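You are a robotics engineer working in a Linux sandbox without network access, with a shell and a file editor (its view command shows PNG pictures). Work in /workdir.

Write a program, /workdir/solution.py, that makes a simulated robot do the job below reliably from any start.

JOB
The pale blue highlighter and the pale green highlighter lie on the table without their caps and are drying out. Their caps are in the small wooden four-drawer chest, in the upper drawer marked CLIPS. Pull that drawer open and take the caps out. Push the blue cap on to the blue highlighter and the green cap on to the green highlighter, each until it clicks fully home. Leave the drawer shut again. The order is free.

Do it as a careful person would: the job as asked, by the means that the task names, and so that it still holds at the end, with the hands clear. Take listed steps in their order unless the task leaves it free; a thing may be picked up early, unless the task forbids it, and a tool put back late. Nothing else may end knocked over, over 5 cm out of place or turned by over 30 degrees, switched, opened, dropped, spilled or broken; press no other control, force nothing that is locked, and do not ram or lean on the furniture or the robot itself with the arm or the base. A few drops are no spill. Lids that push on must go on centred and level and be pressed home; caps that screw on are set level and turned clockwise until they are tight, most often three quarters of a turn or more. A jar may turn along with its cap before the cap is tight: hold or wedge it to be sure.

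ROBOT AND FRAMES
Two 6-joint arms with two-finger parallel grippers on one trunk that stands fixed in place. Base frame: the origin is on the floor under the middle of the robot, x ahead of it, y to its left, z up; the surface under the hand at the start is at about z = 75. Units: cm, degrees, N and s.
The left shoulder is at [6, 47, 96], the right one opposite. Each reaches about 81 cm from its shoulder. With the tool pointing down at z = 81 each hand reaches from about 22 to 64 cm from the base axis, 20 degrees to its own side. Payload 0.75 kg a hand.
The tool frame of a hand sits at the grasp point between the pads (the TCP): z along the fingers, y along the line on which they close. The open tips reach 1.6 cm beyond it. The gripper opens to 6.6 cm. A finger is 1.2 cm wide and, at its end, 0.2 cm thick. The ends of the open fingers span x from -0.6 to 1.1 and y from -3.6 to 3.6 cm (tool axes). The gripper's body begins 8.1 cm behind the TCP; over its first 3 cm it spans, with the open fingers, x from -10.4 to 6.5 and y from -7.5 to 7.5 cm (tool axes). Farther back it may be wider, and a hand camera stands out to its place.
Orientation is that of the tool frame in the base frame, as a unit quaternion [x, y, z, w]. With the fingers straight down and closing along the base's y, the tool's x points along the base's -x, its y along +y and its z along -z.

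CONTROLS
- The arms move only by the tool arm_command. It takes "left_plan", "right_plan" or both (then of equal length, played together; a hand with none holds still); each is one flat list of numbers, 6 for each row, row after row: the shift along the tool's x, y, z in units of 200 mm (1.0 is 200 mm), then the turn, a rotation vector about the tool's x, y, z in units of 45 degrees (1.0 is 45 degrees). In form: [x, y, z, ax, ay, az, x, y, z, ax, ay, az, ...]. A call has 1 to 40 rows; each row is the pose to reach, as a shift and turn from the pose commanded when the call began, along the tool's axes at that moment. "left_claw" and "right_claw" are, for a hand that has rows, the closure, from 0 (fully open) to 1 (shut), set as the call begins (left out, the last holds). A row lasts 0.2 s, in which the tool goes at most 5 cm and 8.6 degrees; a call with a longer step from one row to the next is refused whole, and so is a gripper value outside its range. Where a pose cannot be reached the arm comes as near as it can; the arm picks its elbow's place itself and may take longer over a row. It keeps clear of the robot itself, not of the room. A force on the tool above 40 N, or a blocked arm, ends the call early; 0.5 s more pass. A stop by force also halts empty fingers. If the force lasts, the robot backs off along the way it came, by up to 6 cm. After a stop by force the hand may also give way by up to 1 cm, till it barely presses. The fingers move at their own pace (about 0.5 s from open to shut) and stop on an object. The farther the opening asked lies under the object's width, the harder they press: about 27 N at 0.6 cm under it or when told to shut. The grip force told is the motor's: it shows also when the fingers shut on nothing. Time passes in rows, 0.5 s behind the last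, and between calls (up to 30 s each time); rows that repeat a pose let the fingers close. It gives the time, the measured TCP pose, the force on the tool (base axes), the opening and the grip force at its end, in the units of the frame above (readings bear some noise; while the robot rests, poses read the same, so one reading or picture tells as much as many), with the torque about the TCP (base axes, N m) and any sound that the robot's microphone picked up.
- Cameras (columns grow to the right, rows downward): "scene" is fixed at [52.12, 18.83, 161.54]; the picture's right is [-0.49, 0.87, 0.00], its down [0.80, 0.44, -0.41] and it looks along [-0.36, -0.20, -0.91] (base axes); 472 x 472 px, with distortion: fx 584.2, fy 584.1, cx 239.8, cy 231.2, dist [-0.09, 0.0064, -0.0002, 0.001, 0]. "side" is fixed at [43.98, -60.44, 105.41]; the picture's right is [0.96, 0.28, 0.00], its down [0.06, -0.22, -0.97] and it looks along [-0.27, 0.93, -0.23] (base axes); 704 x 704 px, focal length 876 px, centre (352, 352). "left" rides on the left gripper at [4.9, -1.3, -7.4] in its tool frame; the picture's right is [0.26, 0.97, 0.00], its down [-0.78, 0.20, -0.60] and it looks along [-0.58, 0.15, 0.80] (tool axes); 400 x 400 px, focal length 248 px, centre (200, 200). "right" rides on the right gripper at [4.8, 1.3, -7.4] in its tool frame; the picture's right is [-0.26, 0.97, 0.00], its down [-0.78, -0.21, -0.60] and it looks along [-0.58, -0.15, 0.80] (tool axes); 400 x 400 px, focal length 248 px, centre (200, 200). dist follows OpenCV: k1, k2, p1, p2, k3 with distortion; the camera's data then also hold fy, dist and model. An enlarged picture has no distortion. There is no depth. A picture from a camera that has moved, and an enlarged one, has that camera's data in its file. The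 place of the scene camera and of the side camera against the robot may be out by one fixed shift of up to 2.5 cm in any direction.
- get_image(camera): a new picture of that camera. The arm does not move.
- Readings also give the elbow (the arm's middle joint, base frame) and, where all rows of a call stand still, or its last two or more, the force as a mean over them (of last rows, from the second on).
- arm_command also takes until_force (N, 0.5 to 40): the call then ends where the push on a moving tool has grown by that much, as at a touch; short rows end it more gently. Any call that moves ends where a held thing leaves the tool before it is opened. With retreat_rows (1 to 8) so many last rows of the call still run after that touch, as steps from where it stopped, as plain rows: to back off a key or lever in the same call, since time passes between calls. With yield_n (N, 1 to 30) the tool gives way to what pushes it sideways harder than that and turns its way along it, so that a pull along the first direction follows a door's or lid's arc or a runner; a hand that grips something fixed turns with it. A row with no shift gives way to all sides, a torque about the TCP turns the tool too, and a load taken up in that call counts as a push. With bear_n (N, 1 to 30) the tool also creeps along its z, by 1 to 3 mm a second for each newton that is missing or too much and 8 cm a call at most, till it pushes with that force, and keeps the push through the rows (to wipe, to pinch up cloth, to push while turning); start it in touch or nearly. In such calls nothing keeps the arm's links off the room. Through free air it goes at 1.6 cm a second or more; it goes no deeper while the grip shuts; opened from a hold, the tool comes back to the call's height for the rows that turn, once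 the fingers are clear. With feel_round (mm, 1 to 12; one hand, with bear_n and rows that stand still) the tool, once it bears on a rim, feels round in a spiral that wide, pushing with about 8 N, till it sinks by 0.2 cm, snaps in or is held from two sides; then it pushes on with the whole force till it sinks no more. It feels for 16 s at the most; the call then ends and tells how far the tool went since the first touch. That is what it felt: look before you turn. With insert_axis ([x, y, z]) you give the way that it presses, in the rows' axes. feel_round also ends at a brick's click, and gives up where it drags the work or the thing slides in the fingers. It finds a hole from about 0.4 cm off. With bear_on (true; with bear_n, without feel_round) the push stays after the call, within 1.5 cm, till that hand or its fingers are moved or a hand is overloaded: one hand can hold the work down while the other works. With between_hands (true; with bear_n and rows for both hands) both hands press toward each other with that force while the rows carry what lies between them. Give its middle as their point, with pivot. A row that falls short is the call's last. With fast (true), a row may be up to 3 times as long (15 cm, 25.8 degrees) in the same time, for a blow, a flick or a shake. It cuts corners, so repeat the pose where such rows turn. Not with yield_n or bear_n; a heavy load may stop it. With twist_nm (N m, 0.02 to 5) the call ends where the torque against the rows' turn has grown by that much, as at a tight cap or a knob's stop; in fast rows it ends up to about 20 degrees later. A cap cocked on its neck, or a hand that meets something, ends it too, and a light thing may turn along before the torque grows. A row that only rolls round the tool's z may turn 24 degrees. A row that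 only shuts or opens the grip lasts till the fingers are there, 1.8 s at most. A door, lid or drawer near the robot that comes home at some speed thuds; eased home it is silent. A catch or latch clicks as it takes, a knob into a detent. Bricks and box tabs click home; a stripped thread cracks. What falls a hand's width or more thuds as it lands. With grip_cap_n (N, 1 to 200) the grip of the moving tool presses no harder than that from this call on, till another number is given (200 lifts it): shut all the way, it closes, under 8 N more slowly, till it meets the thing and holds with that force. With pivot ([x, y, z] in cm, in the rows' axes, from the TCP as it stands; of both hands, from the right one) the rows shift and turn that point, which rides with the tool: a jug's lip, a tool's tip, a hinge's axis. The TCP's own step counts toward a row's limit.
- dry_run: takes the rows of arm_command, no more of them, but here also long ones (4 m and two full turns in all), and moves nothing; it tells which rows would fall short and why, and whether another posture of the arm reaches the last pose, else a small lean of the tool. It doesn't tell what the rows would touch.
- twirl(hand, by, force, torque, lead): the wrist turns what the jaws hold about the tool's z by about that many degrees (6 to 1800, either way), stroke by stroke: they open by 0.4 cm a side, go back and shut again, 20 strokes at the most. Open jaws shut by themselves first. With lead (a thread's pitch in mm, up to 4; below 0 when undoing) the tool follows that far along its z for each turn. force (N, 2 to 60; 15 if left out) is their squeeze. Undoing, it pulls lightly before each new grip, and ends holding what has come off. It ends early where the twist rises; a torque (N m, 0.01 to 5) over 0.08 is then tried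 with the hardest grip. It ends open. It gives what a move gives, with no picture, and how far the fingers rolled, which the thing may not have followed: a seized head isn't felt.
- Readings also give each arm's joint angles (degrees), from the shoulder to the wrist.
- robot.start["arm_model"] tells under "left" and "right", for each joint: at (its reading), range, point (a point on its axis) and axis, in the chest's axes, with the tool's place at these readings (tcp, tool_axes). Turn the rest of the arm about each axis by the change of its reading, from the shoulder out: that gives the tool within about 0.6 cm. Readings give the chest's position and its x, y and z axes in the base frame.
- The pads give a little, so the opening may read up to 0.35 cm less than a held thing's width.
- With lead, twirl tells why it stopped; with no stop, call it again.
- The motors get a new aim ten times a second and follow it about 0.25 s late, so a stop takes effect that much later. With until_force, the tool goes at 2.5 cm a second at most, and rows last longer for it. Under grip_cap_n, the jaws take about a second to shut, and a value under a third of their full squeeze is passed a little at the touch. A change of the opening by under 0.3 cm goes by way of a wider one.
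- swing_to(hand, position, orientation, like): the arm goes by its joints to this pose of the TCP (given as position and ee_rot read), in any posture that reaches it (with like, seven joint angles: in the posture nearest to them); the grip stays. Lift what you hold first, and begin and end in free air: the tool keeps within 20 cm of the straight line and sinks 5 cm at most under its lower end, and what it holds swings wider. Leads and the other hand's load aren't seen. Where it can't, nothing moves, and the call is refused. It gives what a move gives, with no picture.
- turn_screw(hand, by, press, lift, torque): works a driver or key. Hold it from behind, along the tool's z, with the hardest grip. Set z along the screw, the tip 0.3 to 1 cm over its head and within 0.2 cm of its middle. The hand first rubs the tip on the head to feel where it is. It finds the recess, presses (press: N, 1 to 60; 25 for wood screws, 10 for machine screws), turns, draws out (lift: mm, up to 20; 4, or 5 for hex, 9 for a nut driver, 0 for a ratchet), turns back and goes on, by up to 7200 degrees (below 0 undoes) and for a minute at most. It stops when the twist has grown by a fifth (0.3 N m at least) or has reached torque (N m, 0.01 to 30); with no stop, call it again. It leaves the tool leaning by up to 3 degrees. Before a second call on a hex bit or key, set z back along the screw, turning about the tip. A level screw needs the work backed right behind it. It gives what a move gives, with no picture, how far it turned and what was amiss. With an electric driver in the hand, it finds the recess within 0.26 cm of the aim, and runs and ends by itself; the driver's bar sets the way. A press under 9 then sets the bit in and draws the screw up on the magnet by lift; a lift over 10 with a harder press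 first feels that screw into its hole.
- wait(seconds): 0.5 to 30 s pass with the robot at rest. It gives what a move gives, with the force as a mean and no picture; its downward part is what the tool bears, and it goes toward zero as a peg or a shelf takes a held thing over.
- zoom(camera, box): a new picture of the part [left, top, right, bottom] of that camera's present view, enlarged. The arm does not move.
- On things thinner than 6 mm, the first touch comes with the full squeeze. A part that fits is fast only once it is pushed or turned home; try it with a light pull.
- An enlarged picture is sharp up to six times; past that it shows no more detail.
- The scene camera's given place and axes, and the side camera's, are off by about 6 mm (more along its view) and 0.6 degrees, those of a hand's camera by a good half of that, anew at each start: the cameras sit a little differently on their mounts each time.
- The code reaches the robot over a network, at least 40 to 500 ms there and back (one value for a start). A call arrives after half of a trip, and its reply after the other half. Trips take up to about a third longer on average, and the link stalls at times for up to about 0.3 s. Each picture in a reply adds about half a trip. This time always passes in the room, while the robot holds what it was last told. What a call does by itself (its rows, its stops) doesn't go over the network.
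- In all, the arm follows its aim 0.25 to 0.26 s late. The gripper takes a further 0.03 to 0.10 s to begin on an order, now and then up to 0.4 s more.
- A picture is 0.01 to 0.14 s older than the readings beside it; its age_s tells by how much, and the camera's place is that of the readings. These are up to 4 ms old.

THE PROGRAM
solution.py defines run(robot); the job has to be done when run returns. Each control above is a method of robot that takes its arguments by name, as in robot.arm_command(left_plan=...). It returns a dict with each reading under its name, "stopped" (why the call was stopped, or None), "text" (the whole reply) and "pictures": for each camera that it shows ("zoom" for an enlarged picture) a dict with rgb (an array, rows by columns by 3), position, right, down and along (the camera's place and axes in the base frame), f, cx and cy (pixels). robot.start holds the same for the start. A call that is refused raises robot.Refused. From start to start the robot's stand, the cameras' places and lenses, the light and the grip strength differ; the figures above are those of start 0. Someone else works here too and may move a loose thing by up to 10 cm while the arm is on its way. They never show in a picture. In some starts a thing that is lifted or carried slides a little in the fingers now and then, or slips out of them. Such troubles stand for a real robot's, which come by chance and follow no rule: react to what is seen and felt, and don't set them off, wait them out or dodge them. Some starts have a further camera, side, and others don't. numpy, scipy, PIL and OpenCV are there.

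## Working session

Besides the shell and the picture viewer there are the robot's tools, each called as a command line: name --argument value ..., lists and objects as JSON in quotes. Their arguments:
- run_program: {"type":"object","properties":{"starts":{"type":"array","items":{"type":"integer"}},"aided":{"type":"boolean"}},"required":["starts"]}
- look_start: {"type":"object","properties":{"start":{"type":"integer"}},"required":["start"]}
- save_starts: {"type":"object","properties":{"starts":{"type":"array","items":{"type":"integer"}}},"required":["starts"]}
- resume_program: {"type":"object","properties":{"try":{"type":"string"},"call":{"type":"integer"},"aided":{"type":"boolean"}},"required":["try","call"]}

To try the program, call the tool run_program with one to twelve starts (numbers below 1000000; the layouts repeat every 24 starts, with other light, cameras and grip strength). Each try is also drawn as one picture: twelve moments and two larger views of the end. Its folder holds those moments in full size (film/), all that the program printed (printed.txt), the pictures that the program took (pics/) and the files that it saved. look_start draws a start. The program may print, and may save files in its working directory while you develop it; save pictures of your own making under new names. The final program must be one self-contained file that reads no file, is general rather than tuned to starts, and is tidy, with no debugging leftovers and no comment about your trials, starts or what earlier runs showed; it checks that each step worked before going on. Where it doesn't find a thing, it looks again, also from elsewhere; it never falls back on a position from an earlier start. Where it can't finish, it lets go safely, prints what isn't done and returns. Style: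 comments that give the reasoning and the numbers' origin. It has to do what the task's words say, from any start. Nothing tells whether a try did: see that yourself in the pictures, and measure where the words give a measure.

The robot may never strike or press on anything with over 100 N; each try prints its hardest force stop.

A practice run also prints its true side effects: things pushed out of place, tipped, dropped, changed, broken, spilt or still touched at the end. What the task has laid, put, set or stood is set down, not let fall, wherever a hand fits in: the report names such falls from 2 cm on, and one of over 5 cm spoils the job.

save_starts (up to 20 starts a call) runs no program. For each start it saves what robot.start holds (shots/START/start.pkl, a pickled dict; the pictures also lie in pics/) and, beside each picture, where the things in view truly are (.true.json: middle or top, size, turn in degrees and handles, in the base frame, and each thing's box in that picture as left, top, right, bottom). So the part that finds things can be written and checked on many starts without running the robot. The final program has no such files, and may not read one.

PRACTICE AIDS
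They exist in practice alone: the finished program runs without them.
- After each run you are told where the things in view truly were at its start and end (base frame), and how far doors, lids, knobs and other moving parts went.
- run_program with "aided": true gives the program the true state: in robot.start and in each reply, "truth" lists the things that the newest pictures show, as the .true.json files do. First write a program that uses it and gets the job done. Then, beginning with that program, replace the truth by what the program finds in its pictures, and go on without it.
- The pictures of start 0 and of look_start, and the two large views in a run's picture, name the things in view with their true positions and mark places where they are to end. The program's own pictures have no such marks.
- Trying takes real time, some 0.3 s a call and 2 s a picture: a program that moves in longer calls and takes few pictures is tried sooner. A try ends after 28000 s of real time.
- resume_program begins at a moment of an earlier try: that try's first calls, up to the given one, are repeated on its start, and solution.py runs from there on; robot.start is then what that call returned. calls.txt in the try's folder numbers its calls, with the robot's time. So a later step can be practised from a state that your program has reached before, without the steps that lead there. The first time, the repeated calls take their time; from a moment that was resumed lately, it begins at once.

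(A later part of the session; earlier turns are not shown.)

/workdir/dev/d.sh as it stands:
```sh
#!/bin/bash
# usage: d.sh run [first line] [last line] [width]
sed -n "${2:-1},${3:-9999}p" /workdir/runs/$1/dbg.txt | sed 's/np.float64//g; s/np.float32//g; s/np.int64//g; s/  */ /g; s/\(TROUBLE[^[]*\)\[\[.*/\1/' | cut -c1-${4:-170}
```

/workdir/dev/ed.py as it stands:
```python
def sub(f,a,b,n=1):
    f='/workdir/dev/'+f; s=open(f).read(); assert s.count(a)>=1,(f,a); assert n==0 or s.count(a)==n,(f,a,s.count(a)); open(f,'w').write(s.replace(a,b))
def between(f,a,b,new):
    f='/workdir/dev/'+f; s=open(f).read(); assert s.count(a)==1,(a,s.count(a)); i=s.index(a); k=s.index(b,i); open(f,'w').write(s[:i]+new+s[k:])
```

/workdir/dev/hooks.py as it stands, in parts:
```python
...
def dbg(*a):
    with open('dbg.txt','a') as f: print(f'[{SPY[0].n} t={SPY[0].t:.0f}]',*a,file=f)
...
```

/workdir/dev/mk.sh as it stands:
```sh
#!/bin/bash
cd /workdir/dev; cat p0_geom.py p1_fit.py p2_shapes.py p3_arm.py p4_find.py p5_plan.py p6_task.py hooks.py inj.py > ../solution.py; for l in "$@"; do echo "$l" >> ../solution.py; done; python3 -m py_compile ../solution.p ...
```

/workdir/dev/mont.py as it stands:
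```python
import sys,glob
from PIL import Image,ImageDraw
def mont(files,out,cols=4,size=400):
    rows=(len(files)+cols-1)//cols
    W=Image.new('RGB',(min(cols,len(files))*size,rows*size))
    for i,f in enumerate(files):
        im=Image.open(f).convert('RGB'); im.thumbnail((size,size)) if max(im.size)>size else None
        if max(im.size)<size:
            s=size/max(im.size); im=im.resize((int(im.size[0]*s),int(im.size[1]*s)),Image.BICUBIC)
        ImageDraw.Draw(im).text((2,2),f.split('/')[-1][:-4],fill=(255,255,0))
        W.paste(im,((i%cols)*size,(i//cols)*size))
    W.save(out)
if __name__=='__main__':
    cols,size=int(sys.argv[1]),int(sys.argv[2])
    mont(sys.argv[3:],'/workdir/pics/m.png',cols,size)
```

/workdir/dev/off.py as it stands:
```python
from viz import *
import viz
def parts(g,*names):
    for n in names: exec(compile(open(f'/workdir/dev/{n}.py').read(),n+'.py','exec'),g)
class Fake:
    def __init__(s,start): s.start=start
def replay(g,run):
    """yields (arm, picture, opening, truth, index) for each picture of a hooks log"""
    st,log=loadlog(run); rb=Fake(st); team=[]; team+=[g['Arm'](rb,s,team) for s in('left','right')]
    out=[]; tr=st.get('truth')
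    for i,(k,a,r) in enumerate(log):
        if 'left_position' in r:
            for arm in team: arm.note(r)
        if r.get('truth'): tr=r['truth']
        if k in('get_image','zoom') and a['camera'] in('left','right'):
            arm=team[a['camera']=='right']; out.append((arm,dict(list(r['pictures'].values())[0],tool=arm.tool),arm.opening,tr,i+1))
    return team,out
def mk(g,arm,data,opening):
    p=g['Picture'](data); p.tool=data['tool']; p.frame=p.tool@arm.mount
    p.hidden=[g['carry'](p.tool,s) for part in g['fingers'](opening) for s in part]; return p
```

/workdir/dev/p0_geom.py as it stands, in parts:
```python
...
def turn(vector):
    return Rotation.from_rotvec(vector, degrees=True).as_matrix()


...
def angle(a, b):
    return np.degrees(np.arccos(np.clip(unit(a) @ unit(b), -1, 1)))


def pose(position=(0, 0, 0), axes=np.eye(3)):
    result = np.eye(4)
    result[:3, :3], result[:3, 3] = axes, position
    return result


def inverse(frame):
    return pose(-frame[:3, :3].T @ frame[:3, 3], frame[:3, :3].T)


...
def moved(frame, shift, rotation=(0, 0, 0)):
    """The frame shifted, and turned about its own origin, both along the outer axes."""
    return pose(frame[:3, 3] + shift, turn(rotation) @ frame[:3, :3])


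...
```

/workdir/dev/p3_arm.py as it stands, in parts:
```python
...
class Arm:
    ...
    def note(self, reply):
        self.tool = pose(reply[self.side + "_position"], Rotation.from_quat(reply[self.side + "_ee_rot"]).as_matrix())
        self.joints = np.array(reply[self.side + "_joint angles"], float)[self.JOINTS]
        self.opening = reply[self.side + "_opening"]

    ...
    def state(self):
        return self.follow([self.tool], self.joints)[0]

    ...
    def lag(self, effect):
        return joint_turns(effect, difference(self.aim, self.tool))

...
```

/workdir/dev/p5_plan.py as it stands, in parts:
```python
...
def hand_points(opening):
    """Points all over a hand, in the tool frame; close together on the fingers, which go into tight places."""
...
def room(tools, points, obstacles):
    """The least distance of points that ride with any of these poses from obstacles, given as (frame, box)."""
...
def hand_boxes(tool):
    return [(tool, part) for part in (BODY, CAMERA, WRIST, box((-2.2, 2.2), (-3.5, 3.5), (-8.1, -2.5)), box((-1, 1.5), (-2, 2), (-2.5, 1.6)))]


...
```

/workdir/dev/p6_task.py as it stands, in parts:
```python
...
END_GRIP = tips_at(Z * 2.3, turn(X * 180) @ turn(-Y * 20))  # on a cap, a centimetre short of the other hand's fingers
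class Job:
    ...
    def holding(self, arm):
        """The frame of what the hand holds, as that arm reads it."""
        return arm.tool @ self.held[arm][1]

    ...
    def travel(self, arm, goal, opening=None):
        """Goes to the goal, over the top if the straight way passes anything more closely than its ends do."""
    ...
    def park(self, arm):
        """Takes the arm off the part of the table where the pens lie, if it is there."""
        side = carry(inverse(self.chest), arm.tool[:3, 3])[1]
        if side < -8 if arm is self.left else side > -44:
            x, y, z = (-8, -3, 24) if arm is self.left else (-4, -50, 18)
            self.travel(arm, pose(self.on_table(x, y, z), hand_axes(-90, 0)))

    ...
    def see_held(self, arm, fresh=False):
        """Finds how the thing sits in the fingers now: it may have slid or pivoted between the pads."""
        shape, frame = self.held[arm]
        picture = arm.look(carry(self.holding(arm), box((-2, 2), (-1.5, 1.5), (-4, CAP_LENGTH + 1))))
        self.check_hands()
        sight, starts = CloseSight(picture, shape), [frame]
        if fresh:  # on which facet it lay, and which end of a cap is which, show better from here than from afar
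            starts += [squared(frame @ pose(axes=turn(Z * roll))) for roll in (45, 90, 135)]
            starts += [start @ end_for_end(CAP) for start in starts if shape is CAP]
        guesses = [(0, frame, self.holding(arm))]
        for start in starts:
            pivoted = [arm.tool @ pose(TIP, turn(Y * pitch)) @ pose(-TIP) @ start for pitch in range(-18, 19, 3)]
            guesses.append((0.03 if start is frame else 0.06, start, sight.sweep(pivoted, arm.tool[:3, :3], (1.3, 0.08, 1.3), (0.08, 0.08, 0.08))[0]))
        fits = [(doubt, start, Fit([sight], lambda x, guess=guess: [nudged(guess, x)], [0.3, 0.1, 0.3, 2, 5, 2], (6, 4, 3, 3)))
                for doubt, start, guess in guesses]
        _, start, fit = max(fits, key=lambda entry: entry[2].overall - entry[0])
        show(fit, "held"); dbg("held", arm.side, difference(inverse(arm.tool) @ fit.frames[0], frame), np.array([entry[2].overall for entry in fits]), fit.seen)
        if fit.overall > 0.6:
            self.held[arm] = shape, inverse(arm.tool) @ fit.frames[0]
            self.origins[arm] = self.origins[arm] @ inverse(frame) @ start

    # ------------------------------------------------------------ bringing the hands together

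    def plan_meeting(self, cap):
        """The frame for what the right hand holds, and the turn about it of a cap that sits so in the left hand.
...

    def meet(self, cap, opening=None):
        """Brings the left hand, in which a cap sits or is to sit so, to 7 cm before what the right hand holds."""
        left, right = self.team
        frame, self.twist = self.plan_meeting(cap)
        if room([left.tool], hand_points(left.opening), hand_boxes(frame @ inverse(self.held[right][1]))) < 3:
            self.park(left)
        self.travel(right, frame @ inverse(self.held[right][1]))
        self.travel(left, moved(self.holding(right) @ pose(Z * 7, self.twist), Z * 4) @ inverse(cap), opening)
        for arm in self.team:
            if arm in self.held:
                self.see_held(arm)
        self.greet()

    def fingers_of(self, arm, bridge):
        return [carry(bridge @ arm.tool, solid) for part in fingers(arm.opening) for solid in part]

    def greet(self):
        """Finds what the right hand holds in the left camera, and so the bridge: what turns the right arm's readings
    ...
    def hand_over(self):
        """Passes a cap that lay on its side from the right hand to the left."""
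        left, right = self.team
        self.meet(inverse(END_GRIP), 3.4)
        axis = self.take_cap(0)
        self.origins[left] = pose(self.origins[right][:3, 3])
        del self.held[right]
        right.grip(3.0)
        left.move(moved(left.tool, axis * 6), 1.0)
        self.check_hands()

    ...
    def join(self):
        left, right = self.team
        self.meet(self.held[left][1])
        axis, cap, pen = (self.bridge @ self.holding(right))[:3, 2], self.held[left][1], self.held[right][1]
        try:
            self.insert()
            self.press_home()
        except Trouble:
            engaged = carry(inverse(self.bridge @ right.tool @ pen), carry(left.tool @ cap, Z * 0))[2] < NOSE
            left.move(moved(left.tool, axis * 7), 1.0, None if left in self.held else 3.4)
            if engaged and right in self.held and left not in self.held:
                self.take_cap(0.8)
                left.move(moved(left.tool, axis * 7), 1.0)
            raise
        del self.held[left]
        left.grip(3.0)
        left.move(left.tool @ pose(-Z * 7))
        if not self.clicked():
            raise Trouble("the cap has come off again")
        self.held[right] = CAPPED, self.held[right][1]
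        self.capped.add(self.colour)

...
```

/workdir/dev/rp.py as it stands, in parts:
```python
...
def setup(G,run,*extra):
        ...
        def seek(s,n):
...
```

```bash
cd /workdir/dev; ./d.sh 030_start100 20 125 200
```

```text
[50 t=60] track [33.22 -8.74 75.95] 1.0 141 0.07
[50 t=60] miss [-0.71 2.69 -8.57 -0.21 0.21 0.58]
[53 t=65] track [ 31.48 -10.3 75.75] 0.39 137 -0.0
[54 t=68] TROUBLE it is no longer where it was seen 
[56 t=69] travel right 3.0 [(9.9)]
[59 t=72] table right 4 False [43.79 -8.56 76.13] [0.01 1. 0. ] 1.0 48 -0.17
[59 t=72] table right 4 False [ 32.47 -14.83 75.86] [-0.01 1. -0.01] 1.0 44 0.04
[59 t=72] grip right (((0.0), (30.0), (0.0)), (0.72)) 3.4
[59 t=72] travel right 3.0 [(8.7)]
[62 t=78] realign [(array([-0.68, -0.71, 0.04]), (1.0), (83), (-0.02)), (array([-0.68, -0.71, 0.04]), (1.0), (83), (-0.02)), (array([-0.68, -0.71, 0.03]), (1.0), (82), (-0.02)), (array([-0.69, -0.72, 
[63 t=78] track [ 31.79 -15.52 75.81] 1.0 140 0.01
[63 t=78] miss [-0.64 2.4 -8.22 0.82 -0.01 0.1 ]
[66 t=83] track [ 31.54 -15.58 75.66] 1.0 140 0.06
[66 t=83] miss [-0.09 1.64 -4.64 0.42 -0.28 0.18]
[69 t=86] track [ 31.41 -15.62 75.54] 0.99 157 0.07
[69 t=86] miss [-0.33 0.64 -2.59 -0.18 -0.05 0.17]
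[72 t=88] track [ 31.25 -15.58 75.47] 0.99 153 0.08
[72 t=88] miss [-0.28 -0.23 -0.24 -0.37 0.46 0.28]
[75 t=91] track [ 31.22 -15.6 75.45] 0.99 165 0.07
[75 t=91] miss [ 0.1 -0.01 -0.03 -0.46 0.01 0.15]
[76 t=93] shut 1.36
[79 t=95] held right [-0.02 0. -0.04 0.04 -1.11 -0.45] [0.81 0.76 0.61 0.57 0.5 ] [255]
[79 t=95] travel left 3.0 [(4.0)]
[82 t=106] chest [39.55 17.45 75.59 1.89 -2.84 -3.57] 10.71 0.94
[83 t=106] cap [ 7.49 -0.19 10.12] [-0.05 -0.02 1. ] 1.0 0.05
[83 t=106] cap [ 7.46 -4.13 10.13] [-0.04 -0.03 1. ] 0.98 -0.15
[84 t=106] examine [ 0.09 -0.08 -0.29] [-0.05 -0.02 1. ] 90 [0.89 0.82 0.59 0.62 0.51 0.51 0.34 0.48 0.86]
[84 t=106] grip left (((0.0), (15.0), (-14.0)), (0.63)) 2.9
[84 t=106] travel left 2.2 [(2.5)]
[87 t=112] track [35.26 10.95 84.6 ] 0.93 150 0.06
[87 t=112] miss [-0.12 -1.59 -8.78 -0.25 0.01 0.47]
[90 t=116] track [35.09 10.78 84.66] 0.84 201 0.08
[90 t=116] miss [-0.27 -0.88 -4.94 0.68 0.7 -0.45]
[93 t=119] track [34.98 10.71 84.71] 0.72 246 0.11
[93 t=119] miss [-0.29 -0.37 -2.63 0.41 0.63 0.1 ]
[96 t=122] track [34.91 10.54 84.7 ] 0.75 256 0.15
[96 t=122] miss [-0.1 -0.26 -0.04 0.73 1.22 0.78]
[99 t=124] track [34.91 10.53 84.67] 0.76 288 0.14
[99 t=124] miss [ 0.12 0.1 0.03 1.54 1.17 -0.92]
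[100 t=126] shut 1.36
[103 t=130] held left [-0.2 0.08 0.08 -1.39 1.62 -1.43] [0.54 0.74] [144]
[103 t=130] meet [-10. -31. 13. 0. 35. 4.]
[103 t=130] travel right 2.5 [(2.8)]
[104 t=134] travel left 1.8 [(1.8), (2.1)]
[108 t=144] held left [ 0.03 -0.05 -0.12 0.95 -1. -0.95] [0.86 0.88] [139]
[109 t=144] held right [-0.73 -0.05 0.55 2.48 12.93 -0.01] [0.52 0.56] [242]
[110 t=144] greet [ 0.99 -0.26 0.42 -0.75 -1.79 -1.78] [0.66] [415]
[114 t=165] TROUBLE slid? [0.39 0.83 0.64 0.85]
[115 t=165] held left [-0.01 0. 0.04 0.04 0.44 0.14] [0.86 0.91] [134]
[116 t=165] held right [-0.74 -0.04 0.55 2.13 12.42 0.24] [0.54 0.63] [239]
[118 t=165] joint [ 2.73 -0.58 4.63 -3.88 19.73 -2.83] [0.67 0.66 0.82 0.8 ] [262 68 159 162] s [-0.61 -1.05 0.04 7.34 2.79 -2.94] TRUE [ 3.46 -1.29 3.68] -86/26 88/56
[122 t=187] joint [-0.15 0.44 3.06 3.14 -3.89 -2.81] [0.68 0.6 0.56 0.81] [278 144 273 144] s [ 0.65 0.2 -0.07 -1.92 -1.34 3.37] TRUE [ 0.56 -0.23 2.77] -86/26 90/36
[126 t=193] joint [ 0.86 0.17 2.06 -1.81 7.52 1.64] [0.74 0.47 0.56 0.84] [266 132 257 141] s [-0.1 -0.03 0. 8.83 0.82 -3.68] TRUE [ 1.06 -0.5 1.61] -86/26 94/38
[127 t=199] TROUBLE a pose is out of the left arm's reach 
[129 t=201] meet [ -4. -28. 17. 10. 35. 4.]
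[129 t=201] travel right 3.0 [(3.5)]
[130 t=204] travel left 3.0 [(5.6)]
[133 t=207] held left [-0.02 0. 0.13 0.26 1.64 0.21] [0.8 0.8] [145]
[134 t=207] held right [ 0.52 0.05 -0.88 -0.43 16.25 0.97] [0.69 0.85] [276]
[135 t=207] greet [ 0.26 -0.94 -0.79 1.9 0.17 -1.28] [0.72] [287]
[139 t=217] joint [ 2.32 0.1 2.24 1.87 -3.31 0.26] [0.86 0.72 0.81 0.81] [278 119 207 139] s [ 0.08 0.36 0.66 -1.67 -2.03 0.77] TRUE [ 2.21 -0.65 2.38] -75/39 103/36
[143 t=222] joint [-0.2 -0.03 3.12 -0.79 1.31 -0.11] [0.82 0.84 0.8 0.76] [276 95 215 154] s [ 0.11 0.01 -0.07 1.39 0.9 -0.07] TRUE [-0.21 -0.82 3.2 ] -75/39 103/39
[147 t=226] joint [ 0.8 0.07 2.14 0.26 -1.47 0.07] [0.85 0.72 0.81 0.82] [263 122 232 139] s [-0.05 -0.03 0.08 -0.03 0.05 0.14] TRUE [ 0.85 -0.66 2.21] -75/39 103/37
[151 t=229] joint [-0.76 -0.01 2.93 -0.72 2.07 -0.47] [0.85 0.81 0.81 0.73] [278 110 182 154] s [0.06 0.02 0. 1.23 0.75 0.55] TRUE [-0.87 -0.76 3.05] -75/39 103/39
[155 t=234] joint [ 0.43 0.05 2.12 0.54 -1.55 0.57] [0.85 0.7 0.86 0.79] [263 125 214 140] s [-0.05 -0.02 0.02 -0.74 -0.33 -0.28] TRUE [ 0.41 -0.68 2.24] -75/39 103/37
[159 t=237] joint [ 0.43 0.06 2.31 -0.04 -0.7 -0.24] [0.81 0.75 0.83 0.79] [278 122 216 141] s [ 0.01 -0.01 -0.01 -0.29 -0.06 0.17] TRUE [ 0.41 -0.59 2.4 ] -75/39 102/38
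[163 t=241] joint [-1.11 -0.01 3.08 -0.53 1.67 0.29] [0.84 0.74 0.84 0.74] [275 100 190 159] s [ 0.11 0.06 -0.06 0.08 -0.77 -0.66] TRUE [-1.1 -0.74 3.15] -75/39 103/40
[167 t=244] joint [ 1.13 0.07 1.84 0.6 -1.98 0.09] [0.88 0.7 0.84 0.83] [263 129 234 138] s [-0.12 0. 0.25 -0.59 0.28 0.28] TRUE [ 0.99 -0.68 2.19] -75/39 103/37
[171 t=248] joint [-0.38 0.04 2.86 -0.2 1.25 -0.42] [0.8 0.79 0.87 0.76] [280 115 198 148] s [ 0.02 -0.06 -0.26 0.65 0.28 0.09] TRUE [-0.44 -0.73 3.02] -75/39 102/39
[175 t=252] joint [ 0.59 0.13 2.34 0.38 -1.12 -0.49] [0.85 0.79 0.82 0.76] [283 144 232 137] s [-0.02 -0.01 0.03 -0.39 0.26 0.07] TRUE [ 0.54 -0.54 2.47] -75/39 103/37
[179 t=256] joint [-0.79 0.09 2.97 -0.13 1.92 -0.11] [0.85 0.85 0.84 0.73] [276 111 196 146] s [ 0.04 0.01 -0.01 0.76 -0.13 -0.04] TRUE [-0.85 -0.67 3.07] -75/39 103/39
[183 t=259] joint [ 0.33 -0.2 2.32 0.14 -1.54 0.91] [0.83 0.76 0.82 0.79] [278 123 223 143] s [-0.01 -0.03 0.01 -0.5 -0.12 -0.29] TRUE [ 0.32 -0.91 2.42] -75/39 104/37
[187 t=262] joint [ 0.03 -0.14 2.39 0.05 0.1 0.31] [0.84 0.76 0.84 0.76] [275 121 205 151] s [-0.01 0.01 -0.02 0.12 -0.01 -0.06] TRUE [ 0.01 -0.84 2.46] -75/39 103/38
[191 t=266] joint [ 0.26 -0.13 2.53 -0. -0.69 -0.3 ] [0.84 0.79 0.79 0.77] [281 113 232 146] s [-0.02 0.01 -0.01 -0.01 0.07 0.13] TRUE [ 0.22 -0.78 2.6 ] -75/39 102/37
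[195 t=269] joint [ 0.04 0.09 2.52 -0.17 -0.56 -0.24] [0.83 0.75 0.86 0.79] [279 118 211 145] s [ 0.03 0. 0.04 -0.19 0.03 0.28] TRUE [ 0.09 -0.58 2.64] -75/39 103/38
[201 t=274] joint [ 0.15 -0.02 2.02 -0.58 1.96 0.8 ] [0.82 0.71 0.87 0.76] [259 128 196 139] s [-0.01 -0.06 -0. 0.9 0.12 -0.26] TRUE [ 0.13 -0.73 2.11] -76/38 103/39
[205 t=278] joint [ 0.07 -0.01 1.95 0.89 -0.17 0.2 ] [0.83 0.7 0.84 0.75] [256 133 206 142] s [ 0.03 0.03 0.03 -0.1 -0.99 -0.99] TRUE [ 0.01 -0.66 2.07] -76/38 102/36
[206 t=284] TROUBLE the nib does not go into the cap 
[208 t=286] meet [ -4. -28. 17. 10. 35. 4.]
[208 t=286] travel right 3.0 [(4.3)]
[209 t=288] travel left 3.0 [(4.1)]
[212 t=291] held left [-0.09 0.02 0.2 -0.15 0.75 -0.43] [0.79 0.73] [140]
[213 t=291] held right [ 0.06 0.02 -0.19 -0.35 1.06 0.12] [0.83 0.62] [244]
[214 t=291] greet [ 0.15 -0.95 -1.06 4.19 1.15 -1.6 ] [0.72] [400]
[218 t=312] joint [ 2.54 -0.37 2.85 1.51 -6.21 1.34] [0.83 0.78 0.82 0.77] [283 82 196 135] s [-0.36 0.14 0.4 -4.45 -1.73 0.22] TRUE [ 2.47 -1.22 3.03] -74/55 104/48
[222 t=322] joint [ 0.67 -0.07 2.9 0.57 -0.81 -0.1 ] [0.86 0.82 0.88 0.76] [276 84 216 147] s [ 0.03 -0.11 0.03 0.02 0.37 0.43] TRUE [ 0.58 -0.8 2.98] -74/55 103/53
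[226 t=326] joint [ 0.44 0.06 2.18 0.17 -0.07 -0.24] [0.88 0.95 0.88 0.75] [271 151 228 142] s [ 0. 0. -0. 0.16 0.35 0.1 ] TRUE [ 0.4 -0.6 2.26] -74/55 103/54
[230 t=330] joint [-0.16 -0.05 2.39 -0.3 0.64 0.12] [0.86 0.96 0.9 0.77] [278 99 200 145] s [ 0.02 0. -0. 0.76 -0. -0.08] TRUE [-0.23 -0.77 2.4 ] -74/55 104/54
[236 t=335] joint [ 0.01 -0.05 1.48 -0.04 0.07 -0.1 ] [0.86 0.78 0.89 0.8 ] [223 139 199 138] s [-0. -0.01 0.05 -0.08 0.27 -0.07] TRUE [-0. -0.67 1.5 ] -74/55 103/54
[240 t=339] joint [ 0.06 0.09 0.64 0.14 -0.27 -0.37] [0.82 0.76 0.88 0.73] [199 153 196 137] s [-0.03 -0.02 -0.01 -0.61 0.15 0.39] TRUE [ 0.02 -0.42 0.67] -75/55 103/54
[244 t=342] joint [-0.03 0.03 0.02 -0.18 2.06 -0.53] [0.92 0.75 0.8 0.65] [179 165 152 150] s [-0.01 -0. 0.09 1.21 1.69 0.67] TRUE [-0.05 -0.44 0.22] -75/55 104/54
[246 t=349] SOUND heard snap
[246 t=349] force 6
[250 t=352] joint [-0. -0. -0.06 -0.24 2.08 0.1 ] [0.89 0.83 0.79 0.69] [143 175 126 142] s [-0. 0.04 -0.04 -0.22 -0.32 -0.04] TRUE [-0.02 -0.44 0.08] -75/55 105/54
[254 t=359] travel left 3.0 [(4.7)]
[255 t=368] travel right 3.0 [(3.3)]
[258 t=371] held right [-0.06 0.01 -0.04 -0.92 0.08 0.03] [0.93 0.93] [331]
[263 t=377] put 2.4 [ 0.28 0.31 0.25 0.74 -0.51 -0.2 ]
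[266 t=382] travel right 3.0 [(9.3)]
[269 t=385] table right 1 False [ 32.54 -16.3 76.19] [ 0.01 1. -0. ] 1.0 57 0.0
[269 t=385] table right 4 False [44.08 -8.37 75.98] [-0.01 1. 0.02] 0.98 53 -0.09
[269 t=385] laid [1.43 0.04 0.73] 1.62187946817358
[269 t=385] travel right 3.0 [(9.9)]
[272 t=390] table right 1 False [ 32.48 -16.08 75.7 ] [0.01 1. 0. ] 1.0 51 0.05
[272 t=390] table right 4 False [43.79 -8.49 76.05] [ 0.01 1. -0. ] 0.98 49 -0.17
[272 t=390] grip right (((0.0), (30.0), (0.0)), (0.72)) 3.4
```

```bash
cd /workdir/dev; ./d.sh 030_start105 44 75 200; echo; ./d.sh 030_start110 44 75 200
```

```text
[80 t=107] miss [ 0.29 0.11 0.06 -0.63 -1.08 3.71]
[83 t=109] track [35.55 10.79 84.87] 0.67 254 0.2
[83 t=109] miss [-0.1 -0.31 -0.12 1.69 -0.34 8.99]
[86 t=112] track [35.43 11.06 85.01] 0.8 268 0.19
[86 t=112] miss [-0.17 0.2 0.12 -0.63 -0.43 4.6 ]
[87 t=114] shut 1.36
[90 t=118] held left [-0.1 -0.04 -0.18 1.1 -5.75 -2.2 ] [0.7 0.72] [146]
[90 t=118] meet [ -7. -31. 15. 0. 35. 4.]
[90 t=118] travel right 1.0 [(1.3)]
[91 t=122] travel left 1.7 [(2.0), (2.0)]
[95 t=133] held left [ 0.01 0.05 0.07 -1.55 6.48 -0.28] [0.73 0.89] [121]
[96 t=133] held right [-0.05 0.02 -0.19 0.71 7.9 0.99] [0.67 0.83] [302]
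[97 t=133] greet [0.61 0.58 1.52 1.85 5. 2.86] [0.77] [391]
[101 t=142] TROUBLE lost [0.83 0. 0.63 0.88]
[102 t=154] TROUBLE the cameras have lost sight of pen or cap 
[104 t=156] meet [ -7. -31. 13. 0. 35. 4.]
[104 t=156] travel right 3.0 [(6.5)]
[105 t=158] travel left 3.0 [(5.3)]
[108 t=161] held left [-0.01 0.01 0.02 -0.41 0.17 -0.18] [0.81 0.8 ] [115]
[109 t=161] held right [ 0. 0. -0.03 0.5 0.03 0.13] [0.86 0.85] [305]
[110 t=161] greet [ 0.56 0.57 1.21 -0.25 5.32 3.49] [0.82] [501]
[114 t=172] joint [ 2.14 0.35 3.25 0.52 -2.16 0.35] [0.84 0.91 0.82 0.88] [303 96 138 120] s [ 0.67 0.07 0.03 -1.74 -0.69 0.54] TRUE [2.1 0.24 3.37] -88/55 91/52
[118 t=176] joint [ 0.49 -0.17 3.08 -0.26 -0.42 -0.06] [0.84 0.98 0.87 0.91] [297 88 232 137] s [-0.16 -0.05 -0.02 0.06 0.34 -0.09] TRUE [ 0.47 -0.13 3.23] -88/55 91/54
[122 t=180] joint [ 0.01 0.04 2.49 -0.37 0.47 -0.48] [0.85 0.95 0.79 0.92] [297 139 172 138] s [-0.01 0.04 -0.11 0.35 0.35 0.07] TRUE [ 0.04 -0. 2.66] -88/55 91/55
[128 t=186] joint [-0.05 -0.07 1.4 -0.05 0.04 -0.25] [0.84 0.98 0.82 0.9 ] [251 141 180 137] s [-0.01 -0.01 0.01 -0.12 0.2 -0.04] TRUE [-0.01 -0.09 1.49] -88/55 92/54
[132 t=190] joint [-0.06 -0.02 0.69 -0.11 -0.44 0.47] [0.82 0.98 0.77 0.88] [227 126 160 138] s [ 0.03 0. -0.02 -0.21 -0.36 0.13] TRUE [-0.11 -0.07 0.83] -88/55 92/54
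[136 t=194] joint [ 0.07 -0. -0.04 -0.68 0.64 1.31] [0.82 0.91 0.9 0.86] [193 149 145 146] s [ 0.05 0.06 0.06 0.44 -0.49 -0.5 ] TRUE [-0.1 -0.03 0.19] -88/55 91/55
[139 t=200] SOUND heard snap
[140 t=201] force 12
[144 t=204] joint [ 0.08 0. -0.15 -0.6 1.74 1.05] [0.87 0.9 0.84 0.82] [129 156 141 152] s [-0. -0. 0.01 0.14 -0.09 -0.08] TRUE [-0.07 -0.02 0.05] -88/55 91/55
[148 t=211] travel left 3.0 [(2.6), (3.4)]
[151 t=222] travel right 3.0 [(3.4)]

[79 t=109] miss [ 0.21 0.1 0.18 -1.27 -1.52 0.2 ]
[82 t=112] track [35.24 10.56 84.97] 0.79 298 0.13
[82 t=112] miss [-0.11 -0.1 0.17 -0.81 -1.23 -0.16]
[85 t=114] track [35.17 10.59 84.96] 0.82 297 0.13
[85 t=114] miss [-0.1 0.13 -0.07 -0.89 -0.77 0.24]
[86 t=117] shut 1.36
[89 t=120] held left [-0.41 0.05 -0.09 -0.07 -0.71 -1.97] [0.36 0.69] [134]
[89 t=120] meet [ -4. -22. 17. 10. 35. 4.]
[89 t=120] travel right 2.1 [(2.4)]
[90 t=125] travel left 1.4 [(1.7), (1.7)]
[94 t=135] held left [ 0.01 -0.03 -0.07 0.55 -0.63 -1.38] [0.82 0.82] [141]
[95 t=135] held right [-0.02 0.01 -0.03 -0.03 2.78 0.21] [0.86 0.83] [325]
[96 t=135] greet [-0.17 -0.4 -0.17 0.81 3.91 2.73] [0.76] [345]
[100 t=145] joint [ 1.62 0.5 2.49 0.26 -1.01 -0.27] [0.87 0.41 0.65 0.79] [314 142 219 129] s [ 0.31 0.97 0.93 -1.84 -0.02 0.66] TRUE [1.02 0.48 3.68] -79/53 100/47
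[104 t=157] joint [ 0.21 -0.05 3.29 0.44 -1.89 1.15] [0.85 0.48 0.8 0.76] [313 64 193 151] s [-0.07 -0.25 -0.14 -1.72 -1.58 -0.42] TRUE [-0.31 -0.07 4.27] -79/53 100/48
[108 t=164] TROUBLE lost [0.89 0.39 0.83 0.79]
[109 t=170] TROUBLE the cameras have lost sight of pen or cap 
[111 t=172] meet [ -4. -31. 17. 10. 35. 4.]
[111 t=172] travel right 3.0 [(9.6)]
[112 t=175] travel left 3.0 [(6.7)]
[115 t=178] held left [ 0.01 0. -0.06 -0.25 -0.42 -0.03] [0.81 0.82] [139]
[116 t=178] held right [ 0.01 -0. -0.01 -0.06 0.68 0.06] [0.83 0.81] [314]
[117 t=178] greet [-0.19 -0.23 -0.15 -5.36 2.94 3.2 ] [0.81] [448]
[121 t=189] joint [ 2.35 0.54 3.3 0.38 -0.77 -0.68] [0.84 0.95 0.83 0.83] [306 110 196 124] s [ 0.99 0.5 0.19 -0.07 0.81 1.14] TRUE [2.23 0.11 3.5 ] -76/58 101/56
[125 t=194] joint [ 0.04 -0.51 3.24 0.52 -0.56 1.06] [0.91 0.86 0.78 0.82] [303 49 230 146] s [-0.32 -0.13 -0.01 -0.11 -0.83 -0.05] TRUE [-0.01 -0.94 3.36] -76/58 102/57
[129 t=198] joint [ 0.01 -0.1 2.55 -0.01 0.39 -0.47] [0.9 0.85 0.9 0.79] [305 122 205 145] s [ 0.01 0.04 -0.09 0.48 0.59 -0.11] TRUE [-0.08 -0.45 2.69] -76/58 101/57
[135 t=204] joint [-0.01 -0.07 1.48 -0.2 0.51 -0.5 ] [0.88 0.95 0.87 0.82] [269 155 180 131] s [-0.04 -0.06 -0.07 0.22 0.36 0.05] TRUE [ 0.07 -0.36 1.56] -76/58 102/56
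[139 t=209] joint [ 0. -0.08 0.61 -0.08 -0.53 0.36] [0.9 0.94 0.8 0.87] [246 143 163 124] s [-0.03 0.01 -0.03 -0.24 -0.33 -0.09] TRUE [-0.03 -0.36 0.64] -76/58 102/56
[143 t=212] joint [-0.01 0.03 -0.03 0.29 0.94 -0.38] [0.95 0.95 0.76 0.68] [192 131 115 148] s [ 0.03 0.03 0.09 0.07 -0.48 -0.14] TRUE [-0.08 -0.14 0.23] -76/58 101/57
[146 t=219] SOUND heard snap
[147 t=220] force 12
[151 t=223] joint [ 0.04 0.01 -0.11 -0.3 1.84 -0.65] [0.86 0.96 0.71 0.82] [154 165 115 138] s [ 0.03 -0.05 -0.04 0.23 0.13 -0.09] TRUE [-0.01 -0.18 0.16] -77/58 101/57
```

```bash
cd /workdir/dev; cat rp.py; cat > t42.py <<'E'
from rp import *
G=globals(); j,rb,log=setup(G,sys.argv[1])
a,b=int(sys.argv[2]),int(sys.argv[3])
for n in range(a,b):
    k,arg,r=log[n-1]
    if 'left_position' in r and k in('wait',):
        print(n,k,np.array(r['left_position']),np.array(r['left_joint angles'])[[0,1,3,4,5,6]],np.array(r['left_contact_force']))
    elif k=='arm_command':
        p=np.array(arg.get('left_plan',[0]*6)).reshape(-1,6); print(n,'  cmd',len(p),p[-1,:3]*20,p[-1,3:]*45)
E
python3 t42.py 030_start100 135 185
```

```text
"""replays a hooks log: pictures are served in order, arm readings follow"""
from off import *
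import os,shutil
def setup(G,run,*extra):
    parts(G,'p0_geom','p1_fit','p2_shapes','p3_arm','p4_find','p5_plan','p6_task',*extra); G.setdefault('run',None); parts(G,'hooks')
    st,log=loadlog(run); os.makedirs('/tmp/rp',exist_ok=True); os.chdir('/tmp/rp'); shutil.rmtree('dbg',ignore_errors=True)
    class Rb:
        start=st; n=0
        def seek(s,n):
            for k,a,r in log[:n-1]:
                if 'left_position' in r:
                    for arm in j.team: arm.note(r)
            s.n=n-1
            f=f'/workdir/runs/{run}/state.pkl'
            if os.path.exists(f):
                S=pickle.load(open(f,'rb')); t=S[min(k for k in S if k>=n)]
                for a,m in zip(j.team,t['mounts']): a.mount=m
                j.held={a:([G['PEN'],G['CAP'],G['CAPPED']][t['held'][a.side][0]],t['held'][a.side][1]) for a in j.team if a.side in t['held']}
                j.bridge,j.twist,j.chest,j.out=t['bridge'],t['twist'],t['chest'],t['out']
        def _pic(s,camera,**kw):
            while not(log[s.n][0] in('zoom','get_image') and log[s.n][1]['camera']==camera): s.n+=1
            r=log[s.n][2]; s.n+=1
            if r.get('truth'): G['TRUTH']['now']=r['truth']
            d=list(r['pictures'].values())[0]; return {'pictures':{'zoom':d,camera:d}}
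        zoom=get_image=_pic
        def wait(s,**k): return {}
    rb=Rb(); j=G['Job'](rb); G['dbg']=lambda *a: print(rb.n,' '.join(' '.join(map(str,a)).split()))
    return j,rb,log
136   cmd 7 [-0.47 -0.27  7.85] [ -1.65 -21.34   1.1 ]
137 wait [33.37 -6.32 95.16] [ 60.   39.9  52.6   9.1  69.8 156.7] [-11.6  22.2  -4.7]
140   cmd 7 [ 2.69  0.   -3.98] [3.23 6.47 0.08]
141 wait [33.76 -7.52 97.23] [ 60.6  39.5  50.1   7.9  68.4 158.8] [ 0.2  2.4 -7.3]
144   cmd 3 [-1.77  0.07  3.59] [-2.16 -5.09 -0.39]
145 wait [33.63 -7.49 95.95] [ 60.6  41.8  47.8   8.   71.1 158.7] [-13.9  24.8  -5.9]
148   cmd 4 [ 1.96 -0.13 -3.51] [1.61 4.98 0.37]
149 wait [33.9  -8.1  97.44] [ 60.7  41.1  46.8   8.2  69.9 158.7] [-3.1  3.9 -7.8]
152   cmd 3 [-1.92  0.13  3.07] [-1.91 -4.98 -0.63]
153 wait [33.74 -7.75 96.1 ] [ 60.5  42.9  45.6   8.6  72.3 158.6] [-15.1  24.8  -6.6]
156   cmd 3 [ 0.45  0.26 -2.02] [1.28 2.79 0.89]
157 wait [33.67 -7.63 96.18] [ 60.6  41.2  48.7   8.3  69.8 158.1] [ 15.6 -27.    4.8]
160   cmd 3 [ 1.1  -0.35 -1.03] [ 0.49  2.09 -0.3 ]
161 wait [33.94 -8.18 97.62] [ 60.6  41.1  46.6   8.3  69.9 158.5] [-4.2  6.4 -8.4]
164   cmd 4 [-2.76  0.19  3.56] [-1.58 -5.62  0.1 ]
165 wait [33.62 -7.37 95.61] [ 60.5  41.6  48.7   8.4  70.5 157.9] [ 3.3 -5.6  6.3]
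168   cmd 5 [ 2.    0.21 -3.62] [1.41 5.14 0.19]
169 wait [33.74 -7.84 97.  ] [ 60.5  40.6  48.5   8.6  69.2 158. ] [  6.6 -10.7  -2.6]
172   cmd 3 [-1.69 -0.    3.01] [-1.23 -4.42 -0.65]
173 wait [33.59 -7.52 96.05] [ 60.5  41.4  48.3   8.5  70.6 158.1] [-10.7  19.3  -4.5]
176   cmd 3 [ 1.9  -0.24 -3.39] [ 1.11  5.08 -0.34]
177 wait [33.79 -8.08 97.3 ] [ 60.5  41.   47.4   9.   69.7 158.6] [ 1.9 -1.9 -5.6]
180   cmd 4 [-2.01 -0.07  3.04] [-0.99 -5.02 -0.52]
181 wait [33.97 -7.67 96.17] [ 60.3  42.8  45.5   8.4  72.4 159.1] [-15.   25.9  -6.7]
184   cmd 2 [ 0.91  0.43 -2.24] [0.62 3.23 1.24]
```

```bash
cd /workdir/dev; cat > t43.py <<'E'
from rp import *
G=globals(); j,rb,log=setup(G,sys.argv[1]); G['dbg']=lambda *a:None
a,b=int(sys.argv[2]),int(sys.argv[3]); side=sys.argv[4] if len(sys.argv)>4 else 'left'
arm=getattr(j,side); aim=arm.tool
for n in range(1,b):
    k,arg,r=log[n-1]
    if 'left_position' not in r: continue
    arm.note(r)
    if k=='arm_command' and side+'_plan' in arg:
        p=np.array(arg[side+'_plan']).reshape(-1,6); aim=aim@pose(p[-1,:3]*20,turn(p[-1,3:]*45))
        if r['stopped']: aim=arm.tool
    if k=='swing_to' and arg['hand']==side: aim=pose(arg['position'],Rotation.from_quat(arg['orientation']).as_matrix())
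    if n>=a:
        arm.aim=aim; jn,e=arm.state()
        print(n,k[:4],arm.tool[:3,3],'q',jn,'lag',arm.lag(e))
E
python3 t43.py 030_start100 135 185
```

```text
136 arm_ [33.37 -6.3  95.15] q [ 59.97  39.86  52.52   9.13  69.99 156.78] lag [ 0.07  0.12 -1.89  0.04  0.77  0.26]
137 wait [33.37 -6.32 95.16] q [ 60.01  39.71  52.81   9.05  69.63 156.8 ] lag [ 0.03  0.27 -2.16  0.11  1.12  0.24]
140 arm_ [33.74 -7.5  97.14] q [ 60.65  39.44  50.3    7.85  68.41 158.81] lag [ 0.07 -3.12 -0.37  0.2  -0.65 -0.23]
141 wait [33.76 -7.52 97.23] q [ 60.61  39.37  50.29   7.96  68.34 158.68] lag [ 0.1  -3.04 -0.38  0.1  -0.56 -0.1 ]
144 arm_ [33.62 -7.47 95.92] q [ 60.64  41.69  47.99   8.01  71.   158.68] lag [-0.1   0.18 -1.71  0.37  0.43 -0.25]
145 wait [33.63 -7.49 95.95] q [ 60.64  41.76  47.81   8.01  71.12 158.7 ] lag [-0.1   0.11 -1.53  0.37  0.32 -0.26]
148 arm_ [33.9  -8.09 97.35] q [ 60.63  41.13  46.94   8.27  69.92 158.71] lag [-0.1  -2.58 -0.95  0.26 -0.13 -0.2 ]
149 wait [33.9  -8.1  97.44] q [ 60.64  41.07  46.9    8.26  69.92 158.56] lag [-0.11 -2.5  -0.94  0.28 -0.11 -0.05]
152 arm_ [33.72 -7.75 96.08] q [ 60.51  42.71  45.87   8.53  72.18 158.64] lag [-0.11  0.02 -1.86  0.14  0.79  0.02]
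153 wait [33.74 -7.75 96.1 ] q [ 60.49  42.75  45.77   8.53  72.25 158.63] lag [-0.1  -0.01 -1.77  0.14  0.72  0.03]
156 arm_ [33.71 -7.66 96.11] q [ 60.6   41.34  48.52   8.26  69.86 158.1 ] lag [ 0.01 -3.03  0.27  0.18 -0.34 -0.1 ]
157 wait [33.67 -7.63 96.18] q [ 60.64  41.07  48.89   8.2   69.62 158.21] lag [-0.03 -2.75 -0.12  0.24 -0.09 -0.21]
160 arm_ [33.93 -8.17 97.56] q [ 60.62  41.18  46.5    8.36  70.07 158.38] lag [-0.21 -2.7  -0.1   0.38 -0.46 -0.07]
161 wait [33.94 -8.18 97.62] q [ 60.65  40.99  46.79   8.27  69.74 158.49] lag [-0.23 -2.5  -0.4   0.47 -0.12 -0.18]
164 arm_ [33.62 -7.39 95.66] q [ 60.49  41.45  48.96   8.42  70.28 157.78] lag [-0.15 -0.04 -0.87 -0.08  0.58 -0.13]
165 wait [33.62 -7.37 95.61] q [ 60.5   41.54  48.85   8.34  70.44 157.82] lag [-0.16 -0.13 -0.76 -0.    0.42 -0.17]
168 arm_ [33.75 -7.83 96.95] q [ 60.55  40.63  48.51   8.6   69.34 158.03] lag [ 0.05 -2.98 -0.16  0.12 -0.34  0.01]
169 wait [33.74 -7.84 97.  ] q [ 60.59  40.43  48.82   8.51  69.01 158.05] lag [ 0.   -2.77 -0.48  0.2  -0.01 -0.02]
172 arm_ [33.6  -7.51 96.05] q [ 60.5   41.37  48.47   8.6   70.48 158.16] lag [ 0.07  0.26 -1.84 -0.28  0.85  0.33]
173 wait [33.59 -7.52 96.05] q [ 60.5   41.39  48.43   8.63  70.51 157.99] lag [ 0.06  0.24 -1.8  -0.31  0.82  0.49]
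176 arm_ [33.79 -8.06 97.25] q [ 60.5   40.9   47.6    8.99  69.54 158.39] lag [-0.22 -2.47 -1.2   0.14  0.09  0.38]
177 wait [33.79 -8.08 97.3 ] q [ 60.49  40.89  47.55   9.06  69.54 158.63] lag [-0.2  -2.45 -1.16  0.06  0.09  0.15]
180 arm_ [33.95 -7.66 96.15] q [ 60.3   42.79  45.59   8.48  72.38 159.12] lag [-0.03 -0.57 -0.45 -0.14 -0.22  0.07]
181 wait [33.97 -7.67 96.17] q [ 60.28  42.85  45.43   8.48  72.47 159.12] lag [-0.01 -0.63 -0.3  -0.14 -0.31  0.07]
184 arm_ [33.95 -7.82 96.34] q [ 60.3   41.81  47.35   8.81  70.26 158.13] lag [ 0.21 -3.28  0.7   0.03 -0.59 -0.02]
```

```bash
cd /workdir; ls runs/030_start110/dbg | sed -n 1,40p | tr '\n' ' '; ls runs/030_start105/dbg | sed -n 1,40p | tr '\n' ' '
```

```text
001_chest.jpg 002_chest.jpg 003_chest.jpg 004_chest.jpg 005_chest.jpg 006_chest.jpg 007_pen.jpg 008_pen.jpg 009_track.jpg 010_track.jpg 011_track.jpg 012_track.jpg 013_held.jpg 014_chest.jpg 015_chest.jpg 016_cap.jpg 017_cap.jpg 018_examine.jpg 019_track.jpg 020_track.jpg 021_track.jpg 022_track.jpg 023_track.jpg 024_track.jpg 025_held.jpg 026_held.jpg 027_held.jpg 028_greet.jpg 029_joint.jpg 030_joint.jpg 031_joint.jpg 032_joint.jpg 033_joint.jpg 034_joint.jpg 035_held.jpg 036_held.jpg 037_greet.jpg 038_joint.jpg 039_joint.jpg 040_joint.jpg 001_chest.jpg 002_chest.jpg 003_chest.jpg 004_chest.jpg 005_chest.jpg 006_chest.jpg 007_chest.jpg 008_chest.jpg 009_pen.jpg 010_pen.jpg 011_track.jpg 012_track.jpg 013_track.jpg 014_track.jpg 015_held.jpg 016_chest.jpg 017_chest.jpg 018_cap.jpg 019_cap.jpg 020_examine.jpg 021_track.jpg 022_track.jpg 023_track.jpg 024_track.jpg 025_track.jpg 026_track.jpg 027_held.jpg 028_held.jpg 029_held.jpg 030_greet.jpg 031_joint.jpg 032_joint.jpg 033_held.jpg 034_held.jpg 035_greet.jpg 036_joint.jpg 037_joint.jpg 038_joint.jpg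 039_joint.jpg 040_joint.jpg 
```

```bash
cd /workdir; python3 dev/mont.py 4 400 runs/030_start110/dbg/0{28,29,30,31,32,33}_*.jpg runs/030_start105/dbg/0{31,32}_*.jpg
```

```text
(no output)
```

View /workdir/pics/m.png

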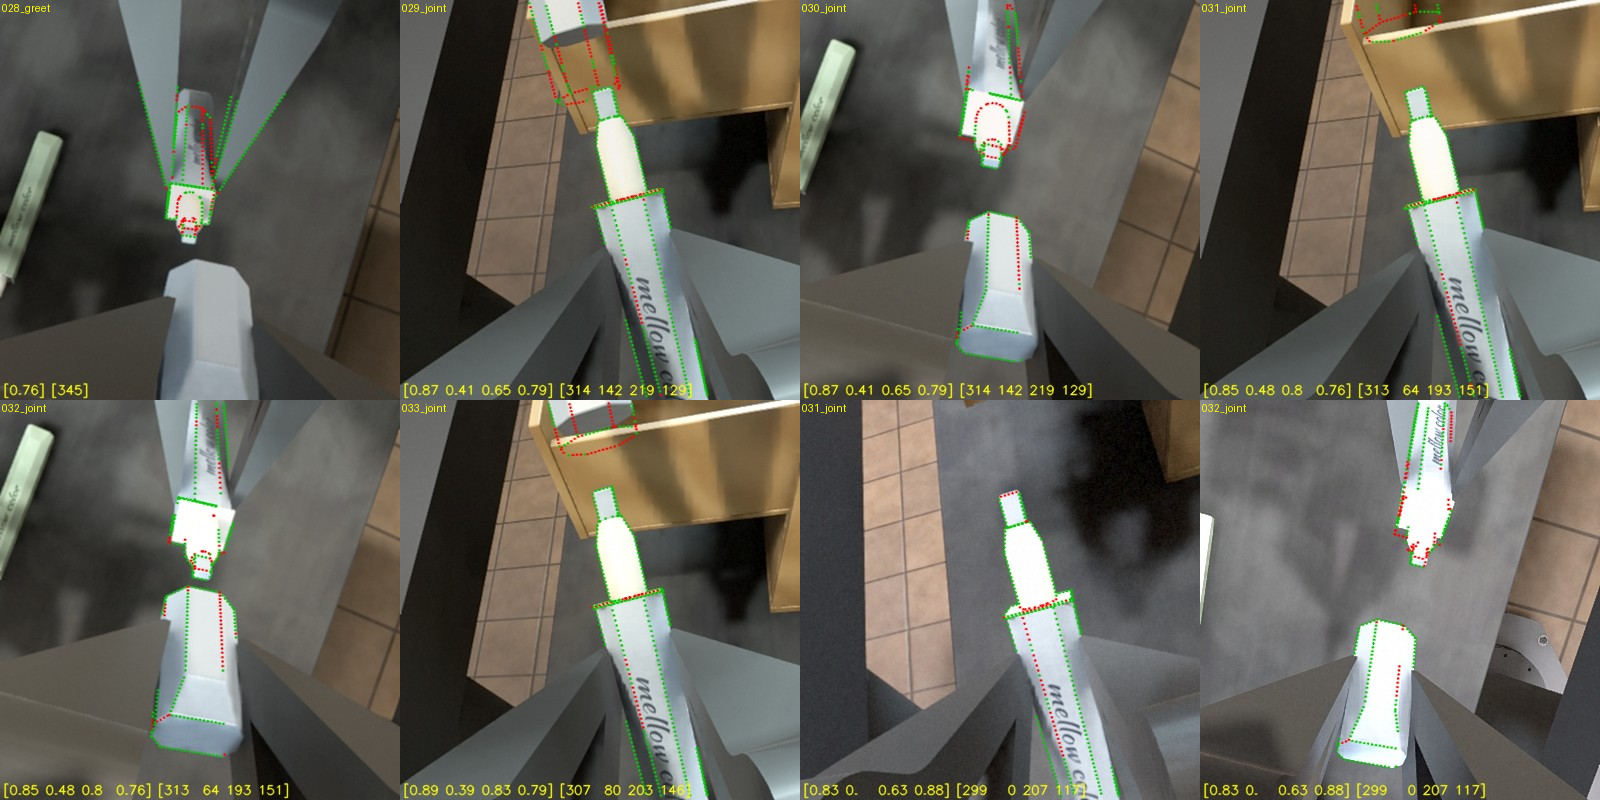

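```bash
cd /workdir/dev; cat t39.py; python3 - <<'E'
from ed import *
sub('p6_task.py','''        """Finds how the thing sits in the fingers now: it may have slid or pivoted between the pads."""''',
'''        """Finds how the thing sits in the fingers now, and tells by how many degrees it has pivoted between the pads."""''')
sub('p6_task.py','''for pitch in range(-18, 19, 3)]''','''for pitch in range(-42, 43, 3)]''')
sub('p6_task.py','''            self.origins[arm] = self.origins[arm] @ inverse(frame) @ start
''','''            self.origins[arm] = self.origins[arm] @ inverse(frame) @ start
        return angle(self.held[arm][1][:3, 2], frame[:3, 2])
''')
between('p6_task.py','''    def meet(self, cap, opening=None):''','''    def fingers_of(''','''    def meet(self):
        """Brings the left hand to 7 cm before what the right hand holds: with its cap, or open and ready to take one."""
        left, right = self.team
        for _ in range(3):  # what slides on the way spoils the plan
            cap, opening = (self.held[left][1], None) if left in self.held else (inverse(END_GRIP), 3.4)
            frame, self.twist = self.plan_meeting(cap)
            if room([left.tool], hand_points(left.opening), hand_boxes(frame @ inverse(self.held[right][1]))) < 3:
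                self.park(left)
            self.travel(right, frame @ inverse(self.held[right][1]))
            self.travel(left, moved(self.holding(right) @ pose(Z * 7, self.twist), Z * 4) @ inverse(cap), opening)
            if max(self.see_held(arm) for arm in self.team if arm in self.held) < 6:
                break
        self.greet()

''')
sub('p6_task.py','self.meet(inverse(END_GRIP), 3.4)','self.meet()')
sub('p6_task.py','self.meet(self.held[left][1])','self.meet()')
E
sed -n '/def meet/,/def fingers_of/p' p6_task.py
```

```text
# replays see_held
from rp import *
import glob,re,time
G=globals()
for d in sorted(sum([glob.glob('/workdir/runs/'+a) for a in sys.argv[2:]],[])):
    run_=d.split('/')[-1]; j,rb,log=setup(G,run_); txt=open(d+'/dbg.txt').read(); print(run_); last=-9
    for m in re.finditer(r'\[(\d+) t=\d+\] held right (.*)',txt):
        n=int(m.group(1))
        if n-last<int(sys.argv[1]) or log[n-1][0]!='zoom': continue
        last=n; rb.seek(n); j.right.still=True; j.origins[j.right]=pose(); t=time.time()
        G['dbg']=lambda *a: print('  ',n,['pen','cap','capped'][[id(PEN),id(CAP),id(CAPPED)].index(id(j.held[j.right][0]))],j.right.opening,a[3],a[4],round(time.time()-t,1))
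        j.see_held(j.right,True)
    def meet(self):
        """Brings the left hand to 7 cm before what the right hand holds: with its cap, or open and ready to take one."""
        left, right = self.team
        for _ in range(3):  # what slides on the way spoils the plan
            cap, opening = (self.held[left][1], None) if left in self.held else (inverse(END_GRIP), 3.4)
            frame, self.twist = self.plan_meeting(cap)
            if room([left.tool], hand_points(left.opening), hand_boxes(frame @ inverse(self.held[right][1]))) < 3:
                self.park(left)
            self.travel(right, frame @ inverse(self.held[right][1]))
            self.travel(left, moved(self.holding(right) @ pose(Z * 7, self.twist), Z * 4) @ inverse(cap), opening)
            if max(self.see_held(arm) for arm in self.team if arm in self.held) < 6:
                break
        self.greet()

    def fingers_of(self, arm, bridge):
```

```bash
cd /workdir/dev; cat > t44.py <<'E'
# replays see_held (not fresh) and compares with the logged result
from rp import *
import glob,re,time
G=globals()
for d in sorted(sum([glob.glob('/workdir/runs/'+a) for a in sys.argv[1:]],[])):
    run_=d.split('/')[-1]; j,rb,log=setup(G,run_); txt=open(d+'/dbg.txt').read(); k=0; T=0
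    for m in re.finditer(r'\[(\d+) t=\d+\] held (\w+) \[(.*?)\] \[(.*?)\]',txt):
        n=int(m.group(1)); arm=getattr(j,m.group(2)); old=np.array(m.group(3).split(),float); sh=np.array(m.group(4).split(),float)
        if log[n-1][0]!='zoom': continue
        rb.seek(n); arm.still=True; j.origins[arm]=pose(); t=time.time(); out=[]
        G['dbg']=lambda *a: out.append(a)
        j.see_held(arm,len(sh)>2); k+=1; T+=time.time()-t
        if np.abs((out[0][2]-old)/(1,1,1,10,10,10)).max()>.15 or out[0][3].max()<.65: print('  ',n,arm.side,old,sh,'->',out[0][2],out[0][3])
    print(run_,k,round(T/k,1))
E
python3 t44.py '030_*'
```

```text
   109 right [-0.73 -0.05  0.55  2.48 12.93 -0.01] [0.52 0.56] -> [-0.22 -0.   -0.37  2.87 28.12  0.7 ] [0.52 0.81]
   116 right [-0.74 -0.04  0.55  2.13 12.42  0.24] [0.54 0.63] -> [-0.21  0.   -0.38  2.35 28.57  0.83] [0.54 0.8 ]
030_start100 16 2.9
030_start101 10 3.7
030_start102 10 3.7
030_start103 10 3.5
030_start104 10 3.6
030_start105 12 3.3
030_start106 10 3.5
030_start107 10 3.7
030_start108 10 3.6
030_start109 12 3.2
030_start110 12 3.5
030_start111 10 3.9
```

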